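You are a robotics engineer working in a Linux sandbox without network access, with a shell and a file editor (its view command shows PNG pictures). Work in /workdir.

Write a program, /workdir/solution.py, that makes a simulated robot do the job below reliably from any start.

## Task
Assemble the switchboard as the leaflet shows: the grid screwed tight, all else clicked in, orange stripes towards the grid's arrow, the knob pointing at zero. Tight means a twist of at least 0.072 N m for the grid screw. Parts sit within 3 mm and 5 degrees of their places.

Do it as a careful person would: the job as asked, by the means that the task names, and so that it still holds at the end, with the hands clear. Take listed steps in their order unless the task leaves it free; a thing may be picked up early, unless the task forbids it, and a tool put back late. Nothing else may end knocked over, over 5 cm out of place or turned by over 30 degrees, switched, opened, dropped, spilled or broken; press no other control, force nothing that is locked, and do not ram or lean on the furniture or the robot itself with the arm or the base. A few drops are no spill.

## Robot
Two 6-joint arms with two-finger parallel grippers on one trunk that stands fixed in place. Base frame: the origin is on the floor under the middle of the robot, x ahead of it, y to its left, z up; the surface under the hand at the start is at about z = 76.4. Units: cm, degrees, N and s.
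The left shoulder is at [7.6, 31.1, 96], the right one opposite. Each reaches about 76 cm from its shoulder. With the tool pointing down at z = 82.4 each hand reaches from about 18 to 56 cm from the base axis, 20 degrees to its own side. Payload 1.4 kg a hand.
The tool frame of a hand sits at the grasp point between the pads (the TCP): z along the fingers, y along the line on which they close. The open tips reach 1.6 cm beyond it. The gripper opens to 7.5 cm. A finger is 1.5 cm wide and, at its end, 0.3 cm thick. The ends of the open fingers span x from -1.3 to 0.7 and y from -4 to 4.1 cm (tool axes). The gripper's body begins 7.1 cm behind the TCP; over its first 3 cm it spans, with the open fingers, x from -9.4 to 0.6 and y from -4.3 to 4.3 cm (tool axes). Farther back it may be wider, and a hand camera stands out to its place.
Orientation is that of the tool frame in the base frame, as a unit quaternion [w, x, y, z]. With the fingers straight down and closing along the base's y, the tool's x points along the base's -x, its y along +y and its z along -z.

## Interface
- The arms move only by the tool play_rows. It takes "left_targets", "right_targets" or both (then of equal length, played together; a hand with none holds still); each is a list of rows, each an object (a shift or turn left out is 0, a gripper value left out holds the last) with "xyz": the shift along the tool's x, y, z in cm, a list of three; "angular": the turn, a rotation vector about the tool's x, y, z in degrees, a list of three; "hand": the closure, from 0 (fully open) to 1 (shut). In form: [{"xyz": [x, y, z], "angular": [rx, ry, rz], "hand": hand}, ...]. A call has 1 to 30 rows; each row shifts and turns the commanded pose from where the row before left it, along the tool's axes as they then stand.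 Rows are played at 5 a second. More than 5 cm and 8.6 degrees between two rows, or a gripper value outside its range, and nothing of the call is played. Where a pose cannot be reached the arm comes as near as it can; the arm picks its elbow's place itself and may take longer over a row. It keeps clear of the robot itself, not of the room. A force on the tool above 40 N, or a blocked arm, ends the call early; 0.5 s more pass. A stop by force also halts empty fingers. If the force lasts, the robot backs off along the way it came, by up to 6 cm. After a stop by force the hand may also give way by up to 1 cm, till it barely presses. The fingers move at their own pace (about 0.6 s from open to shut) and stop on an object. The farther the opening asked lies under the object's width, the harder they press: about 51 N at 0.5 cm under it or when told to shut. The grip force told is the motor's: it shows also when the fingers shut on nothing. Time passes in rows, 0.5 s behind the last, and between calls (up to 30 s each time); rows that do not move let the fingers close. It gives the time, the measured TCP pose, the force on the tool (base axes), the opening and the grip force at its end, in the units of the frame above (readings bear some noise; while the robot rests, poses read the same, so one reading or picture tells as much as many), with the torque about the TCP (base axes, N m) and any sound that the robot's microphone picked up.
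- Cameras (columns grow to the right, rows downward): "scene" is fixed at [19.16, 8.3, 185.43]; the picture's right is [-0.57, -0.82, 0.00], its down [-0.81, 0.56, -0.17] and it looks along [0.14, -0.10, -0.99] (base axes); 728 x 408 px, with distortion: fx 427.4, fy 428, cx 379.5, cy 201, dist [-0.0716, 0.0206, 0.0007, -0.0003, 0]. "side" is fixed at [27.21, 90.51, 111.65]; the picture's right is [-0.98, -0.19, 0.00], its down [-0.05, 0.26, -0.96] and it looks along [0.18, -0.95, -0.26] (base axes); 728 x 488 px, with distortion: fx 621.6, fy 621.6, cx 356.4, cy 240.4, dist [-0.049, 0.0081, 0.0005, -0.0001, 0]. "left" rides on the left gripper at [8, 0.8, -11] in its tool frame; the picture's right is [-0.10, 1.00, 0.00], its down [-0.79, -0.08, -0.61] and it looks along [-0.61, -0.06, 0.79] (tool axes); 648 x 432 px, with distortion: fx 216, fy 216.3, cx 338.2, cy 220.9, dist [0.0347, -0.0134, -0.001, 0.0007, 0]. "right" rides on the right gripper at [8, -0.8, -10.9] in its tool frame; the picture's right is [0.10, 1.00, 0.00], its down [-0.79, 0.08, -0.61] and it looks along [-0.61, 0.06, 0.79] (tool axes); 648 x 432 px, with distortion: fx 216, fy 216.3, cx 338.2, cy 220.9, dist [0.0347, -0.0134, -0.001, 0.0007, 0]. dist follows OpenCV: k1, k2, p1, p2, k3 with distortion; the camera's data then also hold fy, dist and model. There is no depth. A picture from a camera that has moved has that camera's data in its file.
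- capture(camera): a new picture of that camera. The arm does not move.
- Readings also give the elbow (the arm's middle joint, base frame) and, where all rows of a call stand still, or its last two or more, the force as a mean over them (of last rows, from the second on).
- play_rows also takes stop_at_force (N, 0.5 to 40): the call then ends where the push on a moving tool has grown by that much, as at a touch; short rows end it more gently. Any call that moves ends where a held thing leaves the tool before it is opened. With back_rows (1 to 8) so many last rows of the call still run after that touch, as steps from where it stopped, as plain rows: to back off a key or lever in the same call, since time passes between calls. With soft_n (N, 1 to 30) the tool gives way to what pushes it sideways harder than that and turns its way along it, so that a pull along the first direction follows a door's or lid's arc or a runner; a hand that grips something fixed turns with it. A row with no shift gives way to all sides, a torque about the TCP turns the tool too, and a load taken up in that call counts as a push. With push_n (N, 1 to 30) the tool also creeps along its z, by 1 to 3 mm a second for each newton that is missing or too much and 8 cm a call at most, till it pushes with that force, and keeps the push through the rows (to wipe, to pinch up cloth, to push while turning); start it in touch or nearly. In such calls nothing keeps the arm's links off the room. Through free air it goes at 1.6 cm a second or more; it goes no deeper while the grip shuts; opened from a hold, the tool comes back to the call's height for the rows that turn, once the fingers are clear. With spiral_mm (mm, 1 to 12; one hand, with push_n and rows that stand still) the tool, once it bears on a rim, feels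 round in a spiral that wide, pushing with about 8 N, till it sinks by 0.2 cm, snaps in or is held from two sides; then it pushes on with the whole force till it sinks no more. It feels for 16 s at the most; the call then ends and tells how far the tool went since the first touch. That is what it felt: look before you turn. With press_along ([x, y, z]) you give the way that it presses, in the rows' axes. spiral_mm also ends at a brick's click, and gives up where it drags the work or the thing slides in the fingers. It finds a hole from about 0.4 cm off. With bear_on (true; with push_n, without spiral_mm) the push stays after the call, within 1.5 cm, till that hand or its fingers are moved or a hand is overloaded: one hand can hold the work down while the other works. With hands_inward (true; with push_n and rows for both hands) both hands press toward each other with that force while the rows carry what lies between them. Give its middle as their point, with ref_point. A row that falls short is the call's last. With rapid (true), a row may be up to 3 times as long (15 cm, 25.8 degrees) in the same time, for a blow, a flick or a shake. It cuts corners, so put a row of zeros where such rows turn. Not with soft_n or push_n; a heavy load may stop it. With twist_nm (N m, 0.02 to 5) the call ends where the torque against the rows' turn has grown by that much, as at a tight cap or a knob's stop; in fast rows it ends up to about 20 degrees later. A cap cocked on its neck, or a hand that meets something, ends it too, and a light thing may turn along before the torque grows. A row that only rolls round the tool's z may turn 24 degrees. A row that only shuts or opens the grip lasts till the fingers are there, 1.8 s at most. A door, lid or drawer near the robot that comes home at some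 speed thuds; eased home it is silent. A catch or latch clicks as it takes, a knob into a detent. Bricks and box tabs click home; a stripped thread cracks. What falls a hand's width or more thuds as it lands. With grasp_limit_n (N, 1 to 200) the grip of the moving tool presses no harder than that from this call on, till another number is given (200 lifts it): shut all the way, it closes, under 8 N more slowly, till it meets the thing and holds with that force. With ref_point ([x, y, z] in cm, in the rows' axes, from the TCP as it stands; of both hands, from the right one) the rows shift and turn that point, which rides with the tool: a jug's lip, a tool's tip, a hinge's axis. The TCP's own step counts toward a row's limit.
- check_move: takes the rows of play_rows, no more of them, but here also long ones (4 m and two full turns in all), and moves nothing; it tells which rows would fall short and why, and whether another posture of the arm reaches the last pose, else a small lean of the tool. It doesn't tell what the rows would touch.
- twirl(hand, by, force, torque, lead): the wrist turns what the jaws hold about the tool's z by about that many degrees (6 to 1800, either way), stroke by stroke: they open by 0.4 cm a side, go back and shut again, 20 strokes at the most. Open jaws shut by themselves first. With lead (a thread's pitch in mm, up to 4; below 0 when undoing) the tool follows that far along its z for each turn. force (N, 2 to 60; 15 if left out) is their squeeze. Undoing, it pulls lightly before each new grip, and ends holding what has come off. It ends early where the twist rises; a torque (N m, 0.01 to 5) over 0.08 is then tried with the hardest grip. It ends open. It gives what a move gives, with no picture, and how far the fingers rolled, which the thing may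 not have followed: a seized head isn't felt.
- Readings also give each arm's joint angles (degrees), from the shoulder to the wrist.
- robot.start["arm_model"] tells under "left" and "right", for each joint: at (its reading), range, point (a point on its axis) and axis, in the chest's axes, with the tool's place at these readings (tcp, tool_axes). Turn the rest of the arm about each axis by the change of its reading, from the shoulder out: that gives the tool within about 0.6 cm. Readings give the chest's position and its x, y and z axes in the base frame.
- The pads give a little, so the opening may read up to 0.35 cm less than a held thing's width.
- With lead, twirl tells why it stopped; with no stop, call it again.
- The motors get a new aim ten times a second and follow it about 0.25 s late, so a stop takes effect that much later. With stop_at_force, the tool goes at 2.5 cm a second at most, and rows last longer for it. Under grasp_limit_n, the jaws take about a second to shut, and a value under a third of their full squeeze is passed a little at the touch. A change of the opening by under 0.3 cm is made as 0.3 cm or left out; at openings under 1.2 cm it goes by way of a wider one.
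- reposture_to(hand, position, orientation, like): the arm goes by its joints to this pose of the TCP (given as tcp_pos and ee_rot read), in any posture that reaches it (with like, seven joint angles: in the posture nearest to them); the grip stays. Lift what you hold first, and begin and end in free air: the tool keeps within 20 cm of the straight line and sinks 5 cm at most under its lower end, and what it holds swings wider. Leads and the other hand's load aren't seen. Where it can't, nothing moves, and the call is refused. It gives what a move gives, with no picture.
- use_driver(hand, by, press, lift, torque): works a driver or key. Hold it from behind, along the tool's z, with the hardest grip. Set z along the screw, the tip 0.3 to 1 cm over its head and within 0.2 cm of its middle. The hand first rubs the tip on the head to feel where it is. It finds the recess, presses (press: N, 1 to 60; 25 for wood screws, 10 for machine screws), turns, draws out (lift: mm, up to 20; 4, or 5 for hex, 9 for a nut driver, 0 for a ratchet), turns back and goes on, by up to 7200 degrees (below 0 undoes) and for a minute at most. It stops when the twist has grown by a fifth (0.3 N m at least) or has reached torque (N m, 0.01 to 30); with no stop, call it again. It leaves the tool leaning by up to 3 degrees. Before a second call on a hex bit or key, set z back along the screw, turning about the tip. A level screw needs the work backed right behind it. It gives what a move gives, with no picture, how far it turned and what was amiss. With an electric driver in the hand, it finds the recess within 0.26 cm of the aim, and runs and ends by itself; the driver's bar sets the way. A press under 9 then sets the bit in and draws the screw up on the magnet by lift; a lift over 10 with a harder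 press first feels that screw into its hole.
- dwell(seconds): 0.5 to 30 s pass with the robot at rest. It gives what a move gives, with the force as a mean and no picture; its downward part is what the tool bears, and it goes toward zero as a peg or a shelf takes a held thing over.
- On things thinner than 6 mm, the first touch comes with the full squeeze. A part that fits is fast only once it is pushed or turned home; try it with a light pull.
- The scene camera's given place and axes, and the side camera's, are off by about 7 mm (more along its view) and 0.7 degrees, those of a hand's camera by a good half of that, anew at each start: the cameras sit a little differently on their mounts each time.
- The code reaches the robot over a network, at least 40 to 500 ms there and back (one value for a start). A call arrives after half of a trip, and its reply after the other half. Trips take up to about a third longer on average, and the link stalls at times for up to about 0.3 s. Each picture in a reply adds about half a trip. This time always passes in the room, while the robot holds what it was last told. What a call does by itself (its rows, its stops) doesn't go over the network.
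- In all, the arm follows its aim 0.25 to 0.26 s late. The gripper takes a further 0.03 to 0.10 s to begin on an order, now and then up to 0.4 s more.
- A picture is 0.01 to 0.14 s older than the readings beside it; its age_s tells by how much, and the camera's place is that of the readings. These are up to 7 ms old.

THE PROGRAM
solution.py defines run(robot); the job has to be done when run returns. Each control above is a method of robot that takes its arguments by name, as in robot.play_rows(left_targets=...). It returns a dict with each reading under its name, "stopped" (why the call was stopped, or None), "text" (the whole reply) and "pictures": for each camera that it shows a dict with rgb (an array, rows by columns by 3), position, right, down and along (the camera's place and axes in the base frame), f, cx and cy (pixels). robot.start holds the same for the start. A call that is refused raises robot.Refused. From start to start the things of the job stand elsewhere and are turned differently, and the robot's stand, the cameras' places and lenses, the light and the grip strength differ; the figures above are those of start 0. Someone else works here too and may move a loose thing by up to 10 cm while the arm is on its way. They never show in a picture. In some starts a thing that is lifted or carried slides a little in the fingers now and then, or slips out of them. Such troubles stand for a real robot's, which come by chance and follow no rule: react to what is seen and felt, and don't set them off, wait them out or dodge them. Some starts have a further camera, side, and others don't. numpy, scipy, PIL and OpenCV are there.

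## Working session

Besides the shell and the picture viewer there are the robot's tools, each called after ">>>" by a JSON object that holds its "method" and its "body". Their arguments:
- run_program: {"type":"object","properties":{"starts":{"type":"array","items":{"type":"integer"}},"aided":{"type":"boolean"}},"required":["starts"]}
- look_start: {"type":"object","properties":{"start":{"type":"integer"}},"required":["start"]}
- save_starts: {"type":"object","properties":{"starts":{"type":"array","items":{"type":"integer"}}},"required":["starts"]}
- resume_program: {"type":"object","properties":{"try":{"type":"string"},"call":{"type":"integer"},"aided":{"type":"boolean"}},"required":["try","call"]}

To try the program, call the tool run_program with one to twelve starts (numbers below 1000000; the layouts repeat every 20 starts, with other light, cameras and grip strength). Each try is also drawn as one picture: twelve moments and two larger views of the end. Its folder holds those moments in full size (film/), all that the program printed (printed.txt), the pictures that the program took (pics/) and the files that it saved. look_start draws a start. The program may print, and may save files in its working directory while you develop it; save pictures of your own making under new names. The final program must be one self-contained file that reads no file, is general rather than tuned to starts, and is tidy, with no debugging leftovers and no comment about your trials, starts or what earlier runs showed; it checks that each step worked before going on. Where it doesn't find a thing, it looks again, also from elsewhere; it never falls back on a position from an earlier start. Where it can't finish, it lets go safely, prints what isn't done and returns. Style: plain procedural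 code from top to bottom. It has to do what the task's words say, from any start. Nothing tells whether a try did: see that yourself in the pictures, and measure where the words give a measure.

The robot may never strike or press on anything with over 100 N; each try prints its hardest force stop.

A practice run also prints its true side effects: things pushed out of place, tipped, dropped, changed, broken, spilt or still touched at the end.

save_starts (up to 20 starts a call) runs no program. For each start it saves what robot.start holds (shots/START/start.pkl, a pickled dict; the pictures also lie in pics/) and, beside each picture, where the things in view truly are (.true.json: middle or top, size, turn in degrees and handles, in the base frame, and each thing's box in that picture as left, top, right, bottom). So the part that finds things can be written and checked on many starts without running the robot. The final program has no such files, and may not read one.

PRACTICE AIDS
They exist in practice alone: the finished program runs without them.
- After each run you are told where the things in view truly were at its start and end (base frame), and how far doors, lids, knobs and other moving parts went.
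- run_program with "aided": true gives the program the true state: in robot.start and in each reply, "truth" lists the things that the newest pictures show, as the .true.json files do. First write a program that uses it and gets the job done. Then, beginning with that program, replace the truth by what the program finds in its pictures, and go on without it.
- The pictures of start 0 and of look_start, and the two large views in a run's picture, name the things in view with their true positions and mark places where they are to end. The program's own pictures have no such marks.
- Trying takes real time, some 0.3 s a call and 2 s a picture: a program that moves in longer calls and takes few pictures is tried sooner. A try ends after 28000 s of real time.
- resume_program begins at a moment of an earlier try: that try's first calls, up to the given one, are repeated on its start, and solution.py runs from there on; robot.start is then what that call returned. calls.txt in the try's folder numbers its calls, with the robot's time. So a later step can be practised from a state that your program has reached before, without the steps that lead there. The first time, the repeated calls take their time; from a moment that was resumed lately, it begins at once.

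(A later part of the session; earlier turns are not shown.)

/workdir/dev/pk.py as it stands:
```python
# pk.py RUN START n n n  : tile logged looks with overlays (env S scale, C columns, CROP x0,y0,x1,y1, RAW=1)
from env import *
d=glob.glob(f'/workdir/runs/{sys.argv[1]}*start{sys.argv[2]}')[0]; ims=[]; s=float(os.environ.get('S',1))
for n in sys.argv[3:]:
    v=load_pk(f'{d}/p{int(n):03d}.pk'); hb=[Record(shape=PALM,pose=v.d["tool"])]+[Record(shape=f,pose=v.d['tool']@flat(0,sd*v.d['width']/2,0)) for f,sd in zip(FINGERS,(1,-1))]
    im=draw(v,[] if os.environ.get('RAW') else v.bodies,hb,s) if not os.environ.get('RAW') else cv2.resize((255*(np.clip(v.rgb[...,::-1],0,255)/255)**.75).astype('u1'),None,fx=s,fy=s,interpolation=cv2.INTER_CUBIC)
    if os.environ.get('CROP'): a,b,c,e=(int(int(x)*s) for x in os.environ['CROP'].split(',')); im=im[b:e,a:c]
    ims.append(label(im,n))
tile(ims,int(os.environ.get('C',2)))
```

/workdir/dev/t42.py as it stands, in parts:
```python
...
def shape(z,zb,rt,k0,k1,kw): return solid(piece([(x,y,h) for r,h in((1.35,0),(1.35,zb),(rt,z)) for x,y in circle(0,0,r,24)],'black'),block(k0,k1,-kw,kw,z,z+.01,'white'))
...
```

>>> {"method": "run_program", "body": {"starts": [22,5,6,7,10,11,12,13,14,16,17,18], "aided": true}}

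```text
start 22: the program ran to its end; ended at 1510 s after 912 calls; force stops 0; side effects: none; picture: runs/040_start22/film.png
truly, at the start (base frame, cm): surface box middle [44.0, -11.6, 79.1], turned -89.0 degrees; module grid middle [57.0, 13.2, 78.8], turned -89.0 degrees; grid screw middle [63.1, -16.0, 78.1], turned -89.0 degrees; grid screw middle [63.2, -20.4, 78.1], turned -89.0 degrees; rocker switch module middle [42.2, 3.4, 79.0], turned -89.0 degrees; rocker switch module middle [42.1, 9.2, 79.0], turned -89.0 degrees; rocker switch module middle [42.0, 15.0, 79.0], turned -89.0 degrees; rocker switch module middle [41.8, 20.8, 79.0], turned -89.0 degrees; red indicator module middle [32.9, -29.2, 78.5], turned 148.0 degrees; black fuse module middle [45.7, -42.1, 78.5], turned 67.0 degrees; three-pin module middle [42.9, -35.2, 78.7], turned -45.0 degrees; fan regulator module middle [31.6, -46.0, 78.8], turned 164.0 degrees; regulator knob middle [40.8, -28.3, 78.1], turned 78.0 degrees; face plate middle [58.5, -36.8, 78.7], turned -89.0 degrees; switchboard kit board middle [49.5, -11.5, 77.2], turned -89.0 degrees; cross screwdriver middle [57.0, -11.4, 78.8], turned -88.0 degrees
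truly, at the end (base frame, cm): surface box middle [44.3, -9.5, 79.1], turned -91.0 degrees; module grid middle [44.3, -9.5, 81.1], turned -91.0 degrees; grid screw middle [44.2, -17.3, 80.5], turned -114.0 degrees; grid screw middle [44.4, -1.7, 80.5], turned -95.0 degrees; rocker switch module middle [48.3, -4.3, 81.3], turned -91.0 degrees; rocker switch module middle [48.3, -6.9, 81.2], turned -91.0 degrees; rocker switch module middle [48.3, -9.5, 81.2], turned -91.0 degrees; rocker switch module middle [48.2, -12.1, 81.2], turned -91.0 degrees; red indicator module middle [48.2, -14.7, 81.1], turned -91.0 degrees; black fuse module middle [40.5, -9.4, 81.1], turned 89.0 degrees; three-pin module middle [40.5, -5.5, 80.9], turned -91.0 degrees; fan regulator module middle [40.4, -13.3, 81.4], turned -91.0 degrees; regulator knob middle [40.4, -13.3, 83.2], turned -90.0 degrees; face plate middle [44.3, -9.5, 81.8], turned -91.0 degrees; switchboard kit board middle [49.5, -11.4, 77.2], turned -89.0 degrees

start 5: the program ran to its end; ended at 1735 s after 895 calls; force stops 0; side effects: none; picture: runs/040_start5/film.png
truly, at the start (base frame, cm): surface box middle [39.5, -13.0, 79.1], turned -90.0 degrees; module grid middle [53.0, 11.5, 78.8], turned -90.0 degrees; grid screw middle [58.7, -14.8, 77.6], turned -9.0 degrees; grid screw middle [58.5, -22.2, 78.1], turned -90.0 degrees; rocker switch module middle [38.0, 2.0, 79.0], turned -90.0 degrees; rocker switch module middle [38.0, 7.8, 79.0], turned -90.0 degrees; rocker switch module middle [38.0, 13.6, 79.0], turned -90.0 degrees; rocker switch module middle [38.0, 19.4, 79.0], turned -90.0 degrees; red indicator module middle [25.9, -28.3, 78.0], turned 166.0 degrees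; black fuse module middle [26.1, -43.2, 77.6], turned 167.0 degrees; three-pin module middle [33.5, -42.0, 78.7], turned -90.0 degrees; fan regulator module middle [41.2, -42.0, 79.1], turned -90.0 degrees; regulator knob middle [41.8, -27.3, 78.1], turned 19.0 degrees; face plate middle [53.5, -38.5, 78.7], turned -90.0 degrees; switchboard kit board middle [45.0, -13.0, 77.2], turned -90.0 degrees; cross screwdriver middle [52.5, -13.1, 78.8], turned -90.0 degrees
truly, at the end (base frame, cm): surface box middle [40.2, -10.4, 79.1], turned -91.0 degrees; module grid middle [40.2, -10.4, 81.1], turned -91.0 degrees; grid screw middle [40.4, -2.6, 80.5], turned 156.0 degrees; grid screw middle [40.1, -18.2, 80.5], turned -98.0 degrees; rocker switch module middle [44.2, -5.3, 81.2], turned -90.0 degrees; rocker switch module middle [44.1, -7.9, 81.2], turned -91.0 degrees; rocker switch module middle [44.1, -10.5, 81.2], turned -91.0 degrees; rocker switch module middle [44.1, -13.1, 81.2], turned -91.0 degrees; red indicator module middle [44.0, -15.7, 81.0], turned 89.0 degrees; black fuse module middle [36.3, -10.3, 81.1], turned -90.0 degrees; three-pin module middle [36.3, -6.4, 80.9], turned -91.0 degrees; fan regulator module middle [36.2, -14.2, 81.4], turned -91.0 degrees; regulator knob middle [36.2, -14.2, 83.2], turned -92.0 degrees; face plate middle [40.2, -10.4, 81.8], turned -91.0 degrees; switchboard kit board middle [45.0, -13.0, 77.2], turned -90.0 degrees; cross screwdriver middle [52.5, -13.0, 78.8], turned -89.0 degrees

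start 6: the program ran to its end; ended at 1393 s after 958 calls; force stops 0; side effects: none; picture: runs/040_start6/film.png
truly, at the start (base frame, cm): surface box middle [39.5, 2.0, 79.1], turned -90.0 degrees; module grid middle [53.0, 26.5, 78.8], turned -90.0 degrees; grid screw middle [62.8, -2.3, 76.7], turned -117.0 degrees; grid screw middle [63.1, -5.7, 77.2], turned -33.0 degrees; rocker switch module middle [38.0, 17.0, 79.0], turned -90.0 degrees; rocker switch module middle [38.0, 22.8, 79.0], turned -90.0 degrees; rocker switch module middle [38.0, 28.6, 79.0], turned -90.0 degrees; rocker switch module middle [38.0, 34.4, 79.0], turned -90.0 degrees; red indicator module middle [26.0, -27.2, 78.1], turned 170.0 degrees; black fuse module middle [24.0, -14.4, 77.6], turned -113.0 degrees; three-pin module middle [33.5, -27.0, 78.7], turned -90.0 degrees; fan regulator module middle [40.3, -29.1, 79.1], turned 69.0 degrees; regulator knob middle [36.6, -12.5, 78.1], turned 26.0 degrees; face plate middle [53.5, -23.5, 78.7], turned -90.0 degrees; switchboard kit board middle [45.0, 2.0, 77.2], turned -90.0 degrees; cross screwdriver middle [52.5, 1.9, 78.8], turned -90.0 degrees
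truly, at the end (base frame, cm): surface box middle [39.2, 3.0, 79.1], turned -87.0 degrees; module grid middle [39.1, 3.1, 81.1], turned -87.0 degrees; grid screw middle [62.8, -2.3, 76.7], turned -117.0 degrees; grid screw middle [38.8, 10.8, 80.5], turned -72.0 degrees; rocker switch module middle [42.8, 8.5, 81.2], turned -87.0 degrees; rocker switch module middle [42.9, 5.9, 81.3], turned -87.0 degrees; rocker switch module middle [43.0, 3.3, 81.2], turned -87.0 degrees; rocker switch module middle [43.2, 0.7, 81.2], turned -87.0 degrees; red indicator module middle [43.3, -1.9, 81.1], turned 93.0 degrees; black fuse module middle [35.3, 2.9, 81.2], turned 93.0 degrees; three-pin module middle [35.0, 6.8, 80.9], turned -87.0 degrees; fan regulator module middle [35.4, -1.0, 81.4], turned -87.0 degrees; regulator knob middle [35.4, -1.0, 83.2], turned -86.0 degrees; face plate middle [39.1, 3.1, 81.8], turned -87.0 degrees; yellow t-shirt middle [32.6, -62.8, 77.5], its own corners (two of the hem, then the upper outer ends) [[43.6, -60.0, 77.7], [43.5, -67.5, 77.2], [35.6, -69.4, 77.3], [35.6, -56.4, 77.5]], the middle of its top edge [43.8, -62.3, 77.3], 29% lying open; right tool box catch middle [58.8, -62.7, 89.6], turned to 0.0 degrees (shut 0.0, open 100.0)
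truly, parts that move: right tool box catch turns from 0 (shut) to 100 (open) degrees: 0 at the start, 0 to 0 on the way, 0 at the end

start 7: the program ran to its end; ended at 2250 s after 1250 calls; force stops 0; side effects: none; picture: runs/040_start7/film.png
truly, at the start (base frame, cm): surface box middle [39.5, 7.0, 79.1], turned -90.0 degrees; module grid middle [53.0, 31.5, 78.8], turned -90.0 degrees; grid screw middle [58.5, 2.2, 78.1], turned -90.0 degrees; grid screw middle [58.5, -2.2, 78.1], turned -90.0 degrees; rocker switch module middle [38.0, 22.0, 79.0], turned -90.0 degrees; rocker switch module middle [38.0, 27.8, 79.0], turned -90.0 degrees; rocker switch module middle [38.0, 33.6, 79.0], turned -90.0 degrees; rocker switch module middle [38.0, 39.4, 79.0], turned -90.0 degrees; red indicator module middle [25.9, -22.6, 78.1], turned 180.0 degrees; black fuse module middle [26.1, -8.4, 78.1], turned -164.0 degrees; three-pin module middle [40.7, -27.9, 78.7], turned -64.0 degrees; fan regulator module middle [35.7, -9.4, 79.1], turned 154.0 degrees; regulator knob middle [31.1, -15.7, 78.1], turned 168.0 degrees; face plate middle [53.5, -18.5, 78.7], turned -90.0 degrees; switchboard kit board middle [45.0, 7.0, 77.2], turned -90.0 degrees; cross screwdriver middle [52.5, 6.9, 78.8], turned -90.0 degrees
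truly, at the end (base frame, cm): surface box middle [38.1, 2.7, 79.1], turned -91.0 degrees; module grid middle [38.1, 2.7, 81.1], turned -91.0 degrees; grid screw middle [38.3, 10.5, 80.5], turned -113.0 degrees; grid screw middle [37.9, -5.1, 80.5], turned -93.0 degrees; rocker switch module middle [42.1, 7.9, 81.3], turned -91.0 degrees; rocker switch module middle [42.0, 5.3, 81.3], turned -91.0 degrees; rocker switch module middle [42.0, 2.7, 81.3], turned -92.0 degrees; rocker switch module middle [41.9, 0.1, 81.2], turned -91.0 degrees; red indicator module middle [41.9, -2.5, 81.1], turned 89.0 degrees; black fuse module middle [34.3, 2.8, 81.5], turned 89.0 degrees; three-pin module middle [34.2, 6.7, 80.9], turned -91.0 degrees; fan regulator module middle [34.1, -1.1, 81.4], turned -91.0 degrees; regulator knob middle [34.1, -1.1, 83.2], turned -90.0 degrees; face plate middle [47.3, -3.4, 81.5], turned -115.0 degrees; yellow t-shirt middle [32.6, -57.8, 77.5], its own corners (two of the hem, then the upper outer ends) [[43.6, -55.0, 77.7], [43.5, -62.5, 77.2], [35.6, -64.4, 77.3], [35.6, -51.4, 77.5]], the middle of its top edge [43.8, -57.3, 77.3], 29% lying open; right tool box catch middle [58.8, -57.7, 89.6], turned to 0.0 degrees (shut 0.0, open 100.0)
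truly, parts that move: right tool box catch turns from 0 (shut) to 100 (open) degrees: 0 at the start, 0 to 0 on the way, 0 at the end; left tool box catch turns from 0 (shut) to 100 (open) degrees: 0 at the start, 0 to 0 on the way, 0 at the end

start 10: the program ran to its end; ended at 2255 s after 1316 calls; force stops 0; side effects: sb cover is still touched; picture: runs/040_start10/film.png
truly, at the start (base frame, cm): surface box middle [39.5, -13.0, 79.1], turned -90.0 degrees; module grid middle [53.0, 11.5, 78.8], turned -90.0 degrees; grid screw middle [63.7, -19.5, 77.1], turned -1.0 degrees; grid screw middle [61.7, -26.9, 77.6], turned 37.0 degrees; rocker switch module middle [38.0, 2.0, 79.0], turned -90.0 degrees; rocker switch module middle [38.0, 7.8, 79.0], turned -90.0 degrees; rocker switch module middle [38.0, 13.6, 79.0], turned -90.0 degrees; rocker switch module middle [38.0, 19.4, 79.0], turned -90.0 degrees; red indicator module middle [29.8, -26.9, 78.5], turned 171.0 degrees; black fuse module middle [29.4, -35.1, 78.5], turned -56.0 degrees; three-pin module middle [32.6, -43.9, 78.7], turned -104.0 degrees; fan regulator module middle [41.2, -45.8, 79.1], turned -74.0 degrees; regulator knob middle [41.0, -30.5, 78.1], turned -90.0 degrees; face plate middle [53.5, -38.5, 78.7], turned -90.0 degrees; switchboard kit board middle [45.0, -13.0, 77.2], turned -90.0 degrees; cross screwdriver middle [52.5, -13.1, 78.8], turned -90.0 degrees
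truly, at the end (base frame, cm): surface box middle [42.6, -14.9, 79.1], turned -73.0 degrees; module grid middle [42.6, -14.8, 81.1], turned -73.0 degrees; grid screw middle [40.2, -7.4, 80.5], turned -31.0 degrees; grid screw middle [45.7, -6.7, 78.0], turned -72.0 degrees; rocker switch module middle [44.8, -8.6, 81.2], turned -73.0 degrees; rocker switch module middle [45.6, -11.1, 81.3], turned -73.0 degrees; rocker switch module middle [46.4, -13.6, 81.2], turned -72.0 degrees; rocker switch module middle [47.2, -16.1, 81.4], turned -73.0 degrees; red indicator module middle [47.9, -18.6, 81.0], turned -72.0 degrees; black fuse module middle [38.9, -15.9, 81.1], turned 107.0 degrees; three-pin module middle [37.7, -12.2, 80.9], turned -73.0 degrees; fan regulator module middle [40.1, -19.6, 81.4], turned -72.0 degrees; regulator knob middle [40.1, -19.6, 83.2], turned -76.0 degrees; face plate middle [42.5, -14.7, 82.3], turned -73.0 degrees; switchboard kit board middle [45.1, -13.0, 77.2], turned -90.0 degrees; cross screwdriver middle [53.2, -13.1, 78.8], turned -83.0 degrees

start 11: the program ran to its end; ended at 1812 s after 1004 calls; force stops 0; side effects: none; picture: runs/040_start11/film.png
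truly, at the start (base frame, cm): surface box middle [34.5, 7.0, 79.1], turned -90.0 degrees; module grid middle [48.0, 31.5, 78.8], turned -90.0 degrees; grid screw middle [53.5, 2.2, 78.1], turned -90.0 degrees; grid screw middle [55.9, 0.8, 77.6], turned 121.0 degrees; rocker switch module middle [33.0, 22.0, 79.0], turned -90.0 degrees; rocker switch module middle [33.0, 27.8, 79.0], turned -90.0 degrees; rocker switch module middle [33.0, 33.6, 79.0], turned -90.0 degrees; rocker switch module middle [33.0, 39.4, 79.0], turned -90.0 degrees; red indicator module middle [21.7, -27.6, 78.2], turned 180.0 degrees; black fuse module middle [32.7, -28.8, 78.5], turned 108.0 degrees; three-pin module middle [23.9, -14.6, 78.7], turned -9.0 degrees; fan regulator module middle [36.2, -22.0, 79.1], turned -90.0 degrees; regulator knob middle [33.2, -12.3, 78.1], turned -70.0 degrees; face plate middle [48.5, -18.5, 78.7], turned -90.0 degrees; switchboard kit board middle [40.0, 7.0, 77.2], turned -90.0 degrees; cross screwdriver middle [47.5, 6.9, 78.8], turned -90.0 degrees
truly, at the end (base frame, cm): surface box middle [35.2, 9.0, 79.1], turned -89.0 degrees; module grid middle [35.3, 9.0, 81.1], turned -89.0 degrees; grid screw middle [35.1, 16.7, 80.5], turned -69.0 degrees; grid screw middle [47.6, -4.3, 77.6], turned 159.0 degrees; rocker switch module middle [39.1, 14.3, 81.2], turned -89.0 degrees; rocker switch module middle [39.1, 11.7, 81.2], turned -89.0 degrees; rocker switch module middle [39.2, 9.1, 81.3], turned -89.0 degrees; rocker switch module middle [39.3, 6.6, 81.2], turned -88.0 degrees; red indicator module middle [39.3, 4.0, 81.0], turned -88.0 degrees; black fuse module middle [31.4, 9.0, 81.2], turned -89.0 degrees; three-pin module middle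 [31.3, 12.8, 80.9], turned -89.0 degrees; fan regulator module middle [31.5, 5.1, 81.4], turned -89.0 degrees; regulator knob middle [31.5, 5.1, 83.2], turned -89.0 degrees; face plate middle [37.7, -13.5, 78.7], turned -88.0 degrees; yellow t-shirt middle [27.6, -57.8, 77.5], its own corners (two of the hem, then the upper outer ends) [[38.6, -55.0, 77.7], [38.5, -62.5, 77.2], [30.6, -64.4, 77.3], [30.6, -51.4, 77.5]], the middle of its top edge [38.8, -57.3, 77.3], 29% lying open; right tool box catch middle [53.8, -57.7, 89.6], turned to 0.0 degrees (shut 0.0, open 100.0)
truly, parts that move: right tool box catch turns from 0 (shut) to 100 (open) degrees: 0 at the start, 0 to 0 on the way, 0 at the end

start 12: the program ran to its end; ended at 1519 s after 871 calls; force stops 0; side effects: none; picture: runs/040_start12/film.png
truly, at the start (base frame, cm): surface box middle [39.8, -4.6, 79.1], turned -90.0 degrees; module grid middle [53.3, 19.9, 78.8], turned -90.0 degrees; grid screw middle [61.5, -6.1, 77.7], turned 161.0 degrees; grid screw middle [58.8, -13.8, 78.1], turned -90.0 degrees; rocker switch module middle [38.3, 10.4, 79.0], turned -90.0 degrees; rocker switch module middle [38.3, 16.2, 79.0], turned -90.0 degrees; rocker switch module middle [38.3, 22.0, 79.0], turned -90.0 degrees; rocker switch module middle [38.4, 27.8, 79.0], turned -90.0 degrees; red indicator module middle [24.8, -25.5, 77.6], turned 77.0 degrees; black fuse module middle [24.3, -38.8, 77.6], turned -152.0 degrees; three-pin module middle [33.6, -35.7, 78.7], turned 40.0 degrees; fan regulator module middle [36.0, -25.7, 79.1], turned 134.0 degrees; regulator knob middle [42.5, -24.7, 78.1], turned 25.0 degrees; face plate middle [53.7, -30.1, 78.7],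 turned -90.0 degrees; switchboard kit board middle [45.3, -4.6, 77.2], turned -90.0 degrees; cross screwdriver middle [52.8, -4.7, 78.8], turned -90.0 degrees
truly, at the end (base frame, cm): surface box middle [41.5, -2.5, 79.1], turned -90.0 degrees; module grid middle [41.5, -2.4, 81.1], turned -90.0 degrees; grid screw middle [41.6, 5.3, 80.5], turned 27.0 degrees; grid screw middle [41.5, -10.3, 80.5], turned -114.0 degrees; rocker switch module middle [45.4, 2.7, 81.3], turned -90.0 degrees; rocker switch module middle [45.4, 0.1, 81.3], turned -90.0 degrees; rocker switch module middle [45.4, -2.5, 81.2], turned -90.0 degrees; rocker switch module middle [45.4, -5.0, 81.2], turned -90.0 degrees; red indicator module middle [24.6, -24.7, 77.6], turned 80.0 degrees; black fuse module middle [25.3, -29.1, 78.7], turned 29.0 degrees; three-pin module middle [37.6, 1.5, 80.9], turned -90.0 degrees; fan regulator module middle [37.5, -6.3, 81.4], turned -90.0 degrees; regulator knob middle [37.5, -6.3, 83.2], turned -91.0 degrees; face plate middle [41.5, -2.4, 81.8], turned -90.0 degrees; yellow t-shirt middle [32.6, -72.8, 77.5], its own corners (two of the hem, then the upper outer ends) [[43.6, -70.0, 77.7], [43.5, -77.5, 77.2], [35.6, -79.4, 77.3], [35.5, -66.4, 77.5]], the middle of its top edge [43.8, -72.3, 77.3], 29% lying open; switchboard kit board middle [45.3, -4.6, 77.2], turned -90.0 degrees

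start 13: the program ran to its end; ended at 1229 s after 817 calls; force stops 0; side effects: none; picture: runs/040_start13/film.png
truly, at the start (base frame, cm): surface box middle [44.5, 2.0, 79.1], turned -90.0 degrees; module grid middle [58.0, 26.5, 78.8], turned -90.0 degrees; rocker switch module middle [43.0, 17.0, 79.0], turned -90.0 degrees; rocker switch module middle [43.0, 22.8, 79.0], turned -90.0 degrees; rocker switch module middle [43.0, 28.6, 79.0], turned -90.0 degrees; rocker switch module middle [43.0, 34.4, 79.0], turned -90.0 degrees; red indicator module middle [37.1, -12.5, 78.5], turned 130.0 degrees; black fuse module middle [34.6, -19.3, 78.5], turned -11.0 degrees; three-pin module middle [31.5, -30.1, 78.4], turned -9.0 degrees; fan regulator module middle [40.8, -24.6, 79.1], turned -94.0 degrees; regulator knob middle [44.4, -17.7, 78.1], turned -76.0 degrees; face plate middle [58.5, -23.5, 78.7], turned -90.0 degrees; switchboard kit board middle [50.0, 2.0, 77.2], turned -90.0 degrees; cross screwdriver middle [57.5, 1.9, 78.8], turned -90.0 degrees
truly, at the end (base frame, cm): surface box middle [45.1, 5.0, 79.1], turned -89.0 degrees; module grid middle [45.0, 5.1, 81.1], turned -89.0 degrees; grid screw middle [63.5, -2.8, 78.1], turned -90.0 degrees; grid screw middle [44.9, 12.8, 80.5], turned -78.0 degrees; rocker switch module middle [48.9, 10.3, 81.2], turned -89.0 degrees; rocker switch module middle [48.9, 7.7, 81.2], turned -89.0 degrees; rocker switch module middle [49.0, 5.1, 81.2], turned -89.0 degrees; rocker switch module middle [49.0, 2.5, 81.2], turned -89.0 degrees; red indicator module middle [49.1, -0.1, 81.0], turned 91.0 degrees; black fuse module middle [41.2, 5.0, 81.2], turned -89.0 degrees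; three-pin module middle [41.0, 8.9, 80.9], turned -89.0 degrees; fan regulator module middle [41.2, 1.1, 81.4], turned -89.0 degrees; regulator knob middle [41.2, 1.1, 83.2], turned -90.0 degrees; face plate middle [45.0, 5.1, 81.8], turned -89.0 degrees; yellow t-shirt middle [37.6, -62.8, 77.5], its own corners (two of the hem, then the upper outer ends) [[48.6, -60.0, 77.7], [48.5, -67.5, 77.2], [40.6, -69.4, 77.3], [40.6, -56.4, 77.5]], the middle of its top edge [48.8, -62.3, 77.3], 29% lying open
truly, parts that move: right tool box catch turns from 0 (shut) to 100 (open) degrees: 0 at the start, 0 to 0 on the way, 0 at the end

start 14: the program ran to its end; ended at 1457 s after 918 calls; force stops 0; side effects: none; picture: runs/040_start14/film.png
truly, at the start (base frame, cm): surface box middle [39.5, 2.0, 79.1], turned -90.0 degrees; module grid middle [53.0, 26.5, 78.8], turned -90.0 degrees; grid screw middle [58.5, -2.8, 78.1], turned -90.0 degrees; grid screw middle [58.5, -7.2, 78.1], turned -90.0 degrees; rocker switch module middle [38.0, 17.0, 79.0], turned -90.0 degrees; rocker switch module middle [38.0, 22.8, 79.0], turned -90.0 degrees; rocker switch module middle [38.0, 28.6, 79.0], turned -90.0 degrees; rocker switch module middle [38.0, 34.4, 79.0], turned -90.0 degrees; red indicator module middle [36.5, -33.6, 78.5], turned -148.0 degrees; black fuse module middle [42.6, -33.5, 78.5], turned -7.0 degrees; three-pin module middle [32.0, -26.8, 78.7], turned -90.0 degrees; fan regulator module middle [23.2, -19.0, 78.2], turned -109.0 degrees; regulator knob middle [34.5, -19.1, 78.1], turned -140.0 degrees; face plate middle [53.5, -23.5, 78.7], turned -90.0 degrees; switchboard kit board middle [45.0, 2.0, 77.2], turned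 -90.0 degrees; cross screwdriver middle [52.5, 1.9, 78.8], turned -90.0 degrees
truly, at the end (base frame, cm): surface box middle [36.9, 1.5, 79.1], turned -96.0 degrees; module grid middle [37.0, 1.4, 81.1], turned -96.0 degrees; grid screw middle [36.0, -6.3, 80.5], turned -119.0 degrees; grid screw middle [37.8, 9.2, 80.5], turned -93.0 degrees; rocker switch module middle [41.5, 6.2, 81.3], turned -97.0 degrees; rocker switch module middle [41.2, 3.6, 81.2], turned -97.0 degrees; rocker switch module middle [40.9, 1.0, 81.3], turned -96.0 degrees; rocker switch module middle [40.6, -1.6, 81.3], turned -96.0 degrees; red indicator module middle [40.3, -4.2, 81.2], turned 84.0 degrees; black fuse module middle [33.1, 1.9, 81.1], turned 84.0 degrees; three-pin module middle [33.5, 5.7, 80.9], turned -96.0 degrees; fan regulator module middle [32.7, -2.0, 81.4], turned -96.0 degrees; regulator knob middle [32.7, -2.0, 83.2], turned -96.0 degrees; face plate middle [37.0, 1.4, 81.8], turned -96.0 degrees; yellow t-shirt middle [32.6, -62.8, 77.5], its own corners (two of the hem, then the upper outer ends) [[43.6, -60.0, 77.7], [43.5, -67.5, 77.2], [35.6, -69.4, 77.3], [35.6, -56.4, 77.5]], the middle of its top edge [43.8, -62.3, 77.3], 29% lying open; right tool box catch middle [58.8, -62.7, 89.6], turned to 0.0 degrees (shut 0.0, open 100.0)
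truly, parts that move: right tool box catch turns from 0 (shut) to 100 (open) degrees: 0 at the start, 0 to 0 on the way, 0 at the end

start 16: the program ran to its end; ended at 1191 s after 741 calls; force stops 0; side effects: none; picture: runs/040_start16/film.png
truly, at the start (base frame, cm): surface box middle [33.0, -11.7, 79.1], turned -87.0 degrees; module grid middle [45.1, 13.5, 78.8], turned -87.0 degrees; grid screw middle [55.8, -21.6, 77.6], turned 64.0 degrees; grid screw middle [52.2, -24.1, 77.6], turned -132.0 degrees; rocker switch module middle [30.6, 3.2, 79.0], turned -87.0 degrees; rocker switch module middle [30.3, 8.9, 79.0], turned -87.0 degrees; rocker switch module middle [30.0, 14.7, 79.0], turned -87.0 degrees; rocker switch module middle [29.7, 20.5, 79.0], turned -87.0 degrees; red indicator module middle [20.7, -32.5, 78.1], turned -158.0 degrees; black fuse module middle [31.1, -28.0, 78.5], turned -1.0 degrees; three-pin module middle [24.1, -42.8, 78.7], turned 54.0 degrees; fan regulator module middle [36.3, -40.6, 79.1], turned -87.0 degrees; regulator knob middle [35.0, -33.8, 78.1], turned 3.0 degrees; face plate middle [48.4, -36.4, 78.7], turned -87.0 degrees; switchboard kit board middle [38.5, -11.4, 77.2], turned -87.0 degrees; cross screwdriver middle [46.0, -11.0, 78.8], turned -86.0 degrees
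truly, at the end (base frame, cm): surface box middle [33.5, -11.3, 79.1], turned -87.0 degrees; module grid middle [33.5, -11.3, 81.1], turned -87.0 degrees; grid screw middle [39.9, -1.0, 77.7], turned -71.0 degrees; grid screw middle [33.9, -19.1, 80.5], turned 178.0 degrees; rocker switch module middle [37.1, -6.0, 81.2], turned -87.0 degrees; rocker switch module middle [37.2, -8.5, 81.3], turned -87.0 degrees; rocker switch module middle [37.4, -11.2, 81.2], turned -87.0 degrees; rocker switch module middle [37.5, -13.8, 81.2], turned -87.0 degrees; red indicator module middle [20.6, -32.5, 78.1], turned -157.0 degrees; black fuse module middle [39.1, 1.6, 78.5], turned -4.0 degrees; three-pin module middle [29.4, -7.6, 80.9], turned -87.0 degrees; fan regulator module middle [29.7, -15.4, 81.4], turned -88.0 degrees; regulator knob middle [29.7, -15.4, 83.2], turned -87.0 degrees; face plate middle [33.5, -11.3, 81.8], turned -87.0 degrees; switchboard kit board middle [38.5, -11.4, 77.2], turned -87.0 degrees; cross screwdriver middle [46.0, -11.0, 78.8], turned -86.0 degrees

start 17: the program ran to its end; ended at 1596 s after 894 calls; force stops 0; side effects: none; picture: runs/040_start17/film.png
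truly, at the start (base frame, cm): surface box middle [37.8, -5.3, 79.1], turned -89.0 degrees; module grid middle [50.9, 19.4, 78.8], turned -89.0 degrees; grid screw middle [56.8, -9.8, 78.1], turned -89.0 degrees; grid screw middle [56.9, -14.2, 78.1], turned -89.0 degrees; rocker switch module middle [36.0, 9.6, 79.0], turned -89.0 degrees; rocker switch module middle [35.9, 15.4, 79.0], turned -89.0 degrees; rocker switch module middle [35.9, 21.2, 79.0], turned -89.0 degrees; rocker switch module middle [35.8, 27.0, 79.0], turned -89.0 degrees; red indicator module middle [31.0, -30.9, 78.5], turned -159.0 degrees; black fuse module middle [24.1, -23.2, 77.6], turned -87.0 degrees; three-pin module middle [29.6, -41.3, 78.7], turned -155.0 degrees; fan regulator module middle [39.4, -38.7, 79.1], turned 119.0 degrees; regulator knob middle [39.5, -22.8, 78.1], turned -89.0 degrees; face plate middle [52.2, -30.6, 78.7], turned -89.0 degrees; switchboard kit board middle [43.3, -5.2, 77.2], turned -89.0 degrees; cross screwdriver middle [50.8, -5.2, 78.8], turned -89.0 degrees
truly, at the end (base frame, cm): surface box middle [38.0, -2.8, 79.1], turned -86.0 degrees; module grid middle [38.0, -2.7, 81.1], turned -86.0 degrees; grid screw middle [37.5, 5.0, 80.5], turned -75.0 degrees; grid screw middle [38.5, -10.5, 80.5], turned 116.0 degrees; rocker switch module middle [41.6, 2.8, 81.2], turned -86.0 degrees; rocker switch module middle [41.8, 0.2, 81.2], turned -86.0 degrees; rocker switch module middle [41.9, -2.4, 81.3], turned -86.0 degrees; rocker switch module middle [42.1, -5.0, 81.2], turned -86.0 degrees; red indicator module middle [42.3, -7.6, 81.0], turned 93.0 degrees; black fuse module middle [34.2, -2.9, 81.2], turned -86.0 degrees; three-pin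 module middle [33.9, 1.0, 80.9], turned -86.0 degrees; fan regulator module middle [34.4, -6.8, 81.4], turned -86.0 degrees; regulator knob middle [34.4, -6.8, 83.2], turned -87.0 degrees; face plate middle [38.0, -2.7, 81.8], turned -86.0 degrees; yellow t-shirt middle [32.6, -72.8, 77.5], its own corners (two of the hem, then the upper outer ends) [[43.6, -70.0, 77.7], [43.5, -77.5, 77.2], [35.6, -79.4, 77.3], [35.5, -66.4, 77.5]], the middle of its top edge [43.8, -72.3, 77.3], 29% lying open; switchboard kit board middle [43.3, -5.2, 77.2], turned -89.0 degrees

start 18: the program ran to its end; ended at 1751 s after 901 calls; force stops 0; side effects: none; picture: runs/040_start18/film.png
truly, at the start (base frame, cm): surface box middle [34.5, -8.0, 79.1], turned -90.0 degrees; module grid middle [48.0, 16.5, 78.8], turned -90.0 degrees; rocker switch module middle [33.0, 7.0, 79.0], turned -90.0 degrees; rocker switch module middle [33.0, 12.8, 79.0], turned -90.0 degrees; rocker switch module middle [33.0, 18.6, 79.0], turned -90.0 degrees; rocker switch module middle [33.0, 24.4, 79.0], turned -90.0 degrees; red indicator module middle [24.5, -43.3, 78.5], turned -179.0 degrees; black fuse module middle [33.5, -29.7, 78.5], turned -90.0 degrees; three-pin module middle [21.2, -32.3, 78.3], turned 174.0 degrees; fan regulator module middle [28.9, -24.1, 79.1], turned 0.0 degrees; regulator knob middle [34.4, -22.3, 78.1], turned 78.0 degrees; face plate middle [48.5, -33.5, 78.7], turned -90.0 degrees; switchboard kit board middle [40.0, -8.0, 77.2], turned -90.0 degrees; cross screwdriver middle [47.5, -8.1, 78.8], turned -90.0 degrees; switchboard leaflet middle [69.0, -8.0, 89.7], turned -90.0 degrees
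truly, at the end (base frame, cm): surface box middle [35.0, -4.0, 79.1], turned -89.0 degrees; module grid middle [34.9, -3.9, 81.1], turned -89.0 degrees; grid screw middle [35.2, -11.8, 80.5], turned 97.0 degrees; grid screw middle [34.8, 3.8, 80.5], turned 92.0 degrees; rocker switch module middle [38.7, 1.4, 81.2], turned -89.0 degrees; rocker switch module middle [38.8, -1.2, 81.2], turned -89.0 degrees; rocker switch module middle [38.8, -3.9, 81.2], turned -89.0 degrees; rocker switch module middle [38.9, -6.5, 81.2], turned -89.0 degrees; red indicator module middle [39.0, -9.0, 81.0], turned 91.0 degrees; black fuse module middle [31.0, -4.0, 81.2], turned -89.0 degrees; three-pin module middle [30.9, -0.1, 80.9], turned -89.0 degrees; fan regulator module middle [31.1, -7.9, 81.4], turned -89.0 degrees; regulator knob middle [31.1, -7.9, 83.2], turned -87.0 degrees; face plate middle [48.5, -33.5, 78.7], turned -90.0 degrees; switchboard kit board middle [40.0, -8.0, 77.2], turned -90.0 degrees; yellow t-shirt middle [27.6, -72.8, 77.5], its own corners (two of the hem, then the upper outer ends) [[38.6, -70.0, 77.7], [38.5, -77.5, 77.2], [30.6, -79.4, 77.3], [30.5, -66.4, 77.5]], the middle of its top edge [38.8, -72.3, 77.3], 29% lying open
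```

```bash
cd /workdir; sort -k2 -n /tmp/mem.txt | head -2; for d in runs/040_*; do echo "${d##*_} $(grep -E 'END|TIME UP' $d/log.txt | sed -E 's/ +/ /g' | tr '\n' ' ') $(grep -E 'FIT.*False|TIGHTEN -> False|AUDIT|Error' $d/log.txt | sed -E 's/ +/ /g' | cut -c1-130| tr '\n' ';')"; done
```

```text
bash: line 338: setsid: command not found
start10  2255 c1316 TIME UP  2255 c1316 END cpu 240 pics 251   996 c522 TIGHTEN -> False box[42.8, -12.2, 79.2] yaw 14 tilt 0 TRUE d[-3.93 15.04 -0.52] yaw 55 tilt 0; 1343 c720 FIT rocker -> False cpu 153; 2255 c1316 AUDIT plate [0.06 0.19 0.5 ] yaw 0.0 tilt 0 knob [0.14 0.14 0.05] yaw -3.0 tilt 0 scr? rocker [0.15 0.11 0.2 ] yaw 0.0;
start11  1812 c1004 END cpu 252 pics 241   378 c182 FIT screw -> False cpu 91; 1804 c1001 FIT plate -> False cpu 251; 1807 c1003 AUDIT plate [ 2.11 -22.54 -3.1 ] yaw 1.0 tilt 0 scr? rocker [0.16 0.13 0. ] yaw 1.0 tilt 0 indicator [ 0.11 0.13 -0.05;
start12  1519 c871 END cpu 186 pics 215   1171 c662 FIT fuse -> False cpu 130; 1247 c699 FIT indicator -> False cpu 147; 1512 c870 AUDIT rocker [-0. 0. 0.1] yaw 0.0 tilt 2 indicator [-20.8 -17. -3.45] yaw -10.0 tilt 90 fuse [-12.3 -26.6 -2.4] yaw -61;
start13  1229 c817 END cpu 157 pics 186   307 c175 FIT screw -> False cpu 75; 1222 c816 AUDIT scr? fuse [0. 0.07 0.1 ] yaw 0.0 tilt 3;
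start14  1457 c918 END cpu 134 pics 177   1450 c917 AUDIT rocker [ 0.13 -0.08 0.1 ] yaw 0.0 tilt 0 rocker [ 0.18 -0.04 0.1 ] yaw -1.0 tilt 0 rocker [ 0.1 -0.1 0.1] yaw 0.0;
start16  1191 c741 END cpu 161 pics 181   396 c246 TIGHTEN -> False box[33.6, -12.1, 79.1] yaw 3 tilt 0 TRUE d[ 6.75 3.07 -3.46] yaw 13 tilt 78; 947 c569 FIT fuse -> False cpu 125; 981 c590 FIT indicator -> False cpu 134; 1185 c740 AUDIT screw [ 6.93 2.15 -2.8 ] yaw 0 tilt 77 indicator [-17.89 -15.3 -2.95] yaw -70.0 tilt 92 fuse [10.17 12.59 -2.6 ] ;
start17  1596 c894 END cpu 152 pics 176   1590 c893 AUDIT knob [0.03 0.16 0.05] yaw -1.0 tilt 0 fuse [0.1 0.17 0.1 ] yaw 0.0 tilt 1 socket [0.08 0.18 0. ] yaw 0.0 tilt 0;
start18  1751 c901 END cpu 160 pics 191   1742 c898 FIT plate -> False cpu 159; 1745 c900 AUDIT plate [ 12.98 -29.73 -3.1 ] yaw -1.0 tilt 0 rocker [-0.11 0.13 0. ] yaw 0.0 tilt 0;
start22  1510 c912 END cpu 156 pics 204   1504 c911 AUDIT;
start5  1735 c895 END cpu 160 pics 186   1728 c894 AUDIT rocker [ 0.01 -0.03 0. ] yaw 1.0 tilt 2;
start6  1393 c958 END cpu 172 pics 211   247 c151 FIT screw -> False cpu 61; 1387 c957 AUDIT scr? indicator [-0.06 0.09 0.05] yaw 0.0 tilt 2 fuse [0. 0.1 0.1] yaw 0.0 tilt 2;
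start7  2250 c1250 END cpu 375 pics 284   1422 c728 FIT fuse -> False cpu 230; 2243 c1248 FIT plate -> False cpu 374; 2243 c1249 AUDIT plate [ 9.31 -5.94 -0.3 ] yaw -24.0 tilt 18 fuse [0.1 0.03 0.4 ] yaw 0.0 tilt 6;
```

```bash
cd /workdir
cat sec; W=175 L=40 ./sec 040 13 screw 2; echo; W=175 L=20 ./sec 040 6 screw 2; grep -A3 "seek screw" runs/040_start6/log.txt | head -0; grep -E "^ *[0-9]+ c[0-9]+ +screw\[" runs/040_start{6,13,11,10,16}/log.txt | sed -E 's/ +/ /g' | cut -c10-130 | head -20
```

```text
#!/bin/bash
# sec RUN START KIND [k]: the log of the k-th fit of that kind, without plain looks
awk -v K="$3" -v N="${4:-1}" '($0 ~ "FIT "K"$" || (K=="tighten" && $0 ~ /TIGHTEN$/)){n++} n==N{print} n==N && ($0 ~ "FIT "K" ->" || $0 ~ /TIGHTEN ->/){exit}' /workdir/runs/$1_start$2/log.txt | grep -v -E "^ *[0-9]+ c[0-9]+ +\. p[0-9]+ [lr] *([a-z]{3}:[0-9]+/(0.[6-9]|1.0) *)?$" | grep -v "${X:-xxxx}" | sed -E 's/ +/ /g; s/\[ /[/g; s/ \]/]/g; s/^ //' | cut -d' ' -f2- | cut -c1-${W:-170} | head -${L:-30}
c123 FIT screw
c125 . p42 r gri:88/0.4 MISSED grid 
c127 afresh fuse [0.19 0.07 -0.01 -0.23 0.2 -2.29] 78/0.65
c127 inspect True screw[57.1, -5.2, 78.1] yaw -103 tilt 35 TRUE d[6.03 3.11 0.08] yaw 1 tilt 0
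c127 plan right HOME cost 1.3 tilt 35 hold 0 w0.8 open 2.4 pad [0.1 1.08] away [0. 0. 3.5]
c129 refit 0.02 cov 3 [-0.1 -0. -0.02 0.01 -0.01 -0.12]
c131 refit 0.02 cov 2 [-0.13 0. -0.03 0. -0. -0.03]
c137 take False w 2.4 g 0.0 moved [0. -0. -0. 0. -0. 0.] TRUE d[6.01 3.12 0.09] yaw 1 tilt 0
c139 . p46 r gri:313/0.4 
c141 inspect True screw[57.7, 3.0, 78.1] yaw -5 tilt 23 TRUE d[5.4 -5.05 0.07] yaw 1 tilt 0
c141 plan NONE
c145 afresh indicator [0.13 -0.07 -0.02 -0.07 -0.11 2.57] 63/0.62
c145 inspect True screw[58.5, 13.4, 77.7] yaw 87 tilt 76 TRUE d[-14.36 -2.68 3.37] yaw 31 tilt 0
c145 plan left stage cost 12.1 tilt 20 hold 56 w0.3 open 1.2 pad [0.52 1.42] away [0. 0. 3.5] rest [36.09 17.08 77.47] 78
c148 refit 0.39 cov 13 [-0.08 0.03 -0.05 -0.01 0. 0.09]
c150 refit 0.36 cov 14 [0.15 0. 0.09 -0.17 -0.03 2.2]
c155 take False w 0.0 g 40.0 moved [1.21 0.74 0.61 -0.21 -0.11 80.11] TRUE d[-15.15 -3.08 2.76] yaw 31 tilt 0
c155 seek screw
c159 seek -> True
c159 screw[70.0, 26.0, 76.7] yaw 91 tilt 79 TRUE d[-6.89 -28.03 1.47] yaw 1 tilt 0
c163 inspect False screw[70.0, 26.0, 76.7] yaw 91 tilt 79 TRUE d[-6.89 -28.04 1.47] yaw 1 tilt 0
c163 seek screw
c171 seek -> True
c171 screw[58.1, 11.7, 78.0] yaw 100 tilt 120 TRUE d[-13.9 -1.02 3.02] yaw 31 tilt 0
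c175 inspect False screw[58.1, 11.7, 78.0] yaw 100 tilt 120 TRUE d[-13.87 -0.99 3.02] yaw 31 tilt 0
c175 FIT screw -> False cpu 75

c130 FIT screw
c135 afresh board [0.14 0.07 0. -0. 0. 0.2] 78/0.78
c135 . p48 r box:53/0.0 MISSED box 
c135 inspect True screw[62.8, -1.6, 76.7] yaw -60 tilt 79 TRUE d[-0.1 -0.13 0.09] yaw -27 tilt 78
c135 plan NONE
c139 inspect True screw[62.9, -1.7, 76.7] yaw -60 tilt 78 TRUE d[-0.18 -0.02 0.08] yaw -27 tilt 78
c139 plan NONE
c143 . p52 r box:52/0.0 MISSED box 
c143 inspect True screw[62.8, -1.7, 76.8] yaw -59 tilt 77 TRUE d[-0.11 0. 0.03] yaw -27 tilt 78
c143 plan NONE
c147 inspect True screw[62.9, -1.7, 76.7] yaw -59 tilt 79 TRUE d[-0.22 -0.08 0.11] yaw -27 tilt 78
c147 plan NONE
c151 . p56 r box:50/0.0 MISSED box 
c151 inspect True screw[62.8, -1.7, 76.7] yaw -60 tilt 78 TRUE d[-0.1 -0.04 0.07] yaw -27 tilt 78
c151 plan NONE
c151 FIT screw -> False cpu 61
start6/log.txt: 88 c51 screw[63.1, -5.1, 77.2] yaw -178 tilt 179 TRUE d[-0.04 -0.14 0. ] yaw 57 tilt 180
start6/log.txt: 88 c51 screw[62.9, -1.7, 76.7] yaw -59 tilt 79 TRUE d[-0.11 -0.13 0.05] yaw -27 tilt 78
start13/log.txt: 88 c51 screw[63.0, -6.5, 78.1] yaw 0 tilt 0 TRUE d[-0.06 -0.04 0.01] yaw 0 tilt 0
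start13/log.txt: 88 c51 screw[63.0, -2.0, 78.1] yaw 0 tilt 0 TRUE d[-0.05 -0.09 0.02] yaw 0 tilt 0
start13/log.txt: 274 c159 screw[70.0, 26.0, 76.7] yaw 91 tilt 79 TRUE d[ -6.89 -28.03 1.47] yaw 1 tilt 0
start13/log.txt: 296 c171 screw[58.1, 11.7, 78.0] yaw 100 tilt 120 TRUE d[-13.9 -1.02 3.02] yaw 31 tilt 0
start11/log.txt: 94 c51 screw[53.1, 2.1, 78.1] yaw 0 tilt 0 TRUE d[-0.03 -0.06 0.01] yaw -0 tilt 0
start11/log.txt: 94 c51 screw[55.6, 0.7, 77.6] yaw -6 tilt 78 TRUE d[-0.11 -0.07 0. ] yaw -149 tilt 78
start11/log.txt: 343 c171 screw[37.0, 11.3, 78.0] yaw -159 tilt 78 TRUE d[-2.72 3.55 3.01] yaw 30 tilt 0
start11/log.txt: 363 c178 screw[38.4, 14.0, 81.5] yaw -97 tilt 78 TRUE d[-4.16 0.84 -0.48] yaw 30 tilt 0
start10/log.txt: 112 c52 screw[64.4, -19.0, 76.8] yaw -160 tilt 77 TRUE d[-0.21 -0.03 0.35] yaw 90 tilt 108
start10/log.txt: 112 c52 screw[62.5, -26.5, 77.7] yaw -88 tilt 78 TRUE d[-0.17 0.04 -0. ] yaw 128 tilt 78
start16/log.txt: 86 c52 screw[55.9, -21.1, 77.7] yaw -62 tilt 76 TRUE d[ 0.05 0.01 -0.02] yaw 155 tilt 78
start16/log.txt: 86 c52 screw[52.3, -23.7, 77.7] yaw -3 tilt 76 TRUE d[ 0.06 0.07 -0.02] yaw -41 tilt 78
```

```bash
cd /workdir && S=0.8 C=2 python dev/pk.py 040 13 42 43 && cp v/t.png v/a.png && RAW=1 S=1.6 C=2 CROP=170,40,494,256 python dev/pk.py 040 6 47 48 && python -c "
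import cv2,numpy as np
a=cv2.imread('v/a.png');b=cv2.imread('v/t.png');w=min(a.shape[1],b.shape[1]);cv2.imwrite('v/t.png',np.vstack([a[:,:w],b[:,:w]]))"
```

```text
(no output)
```

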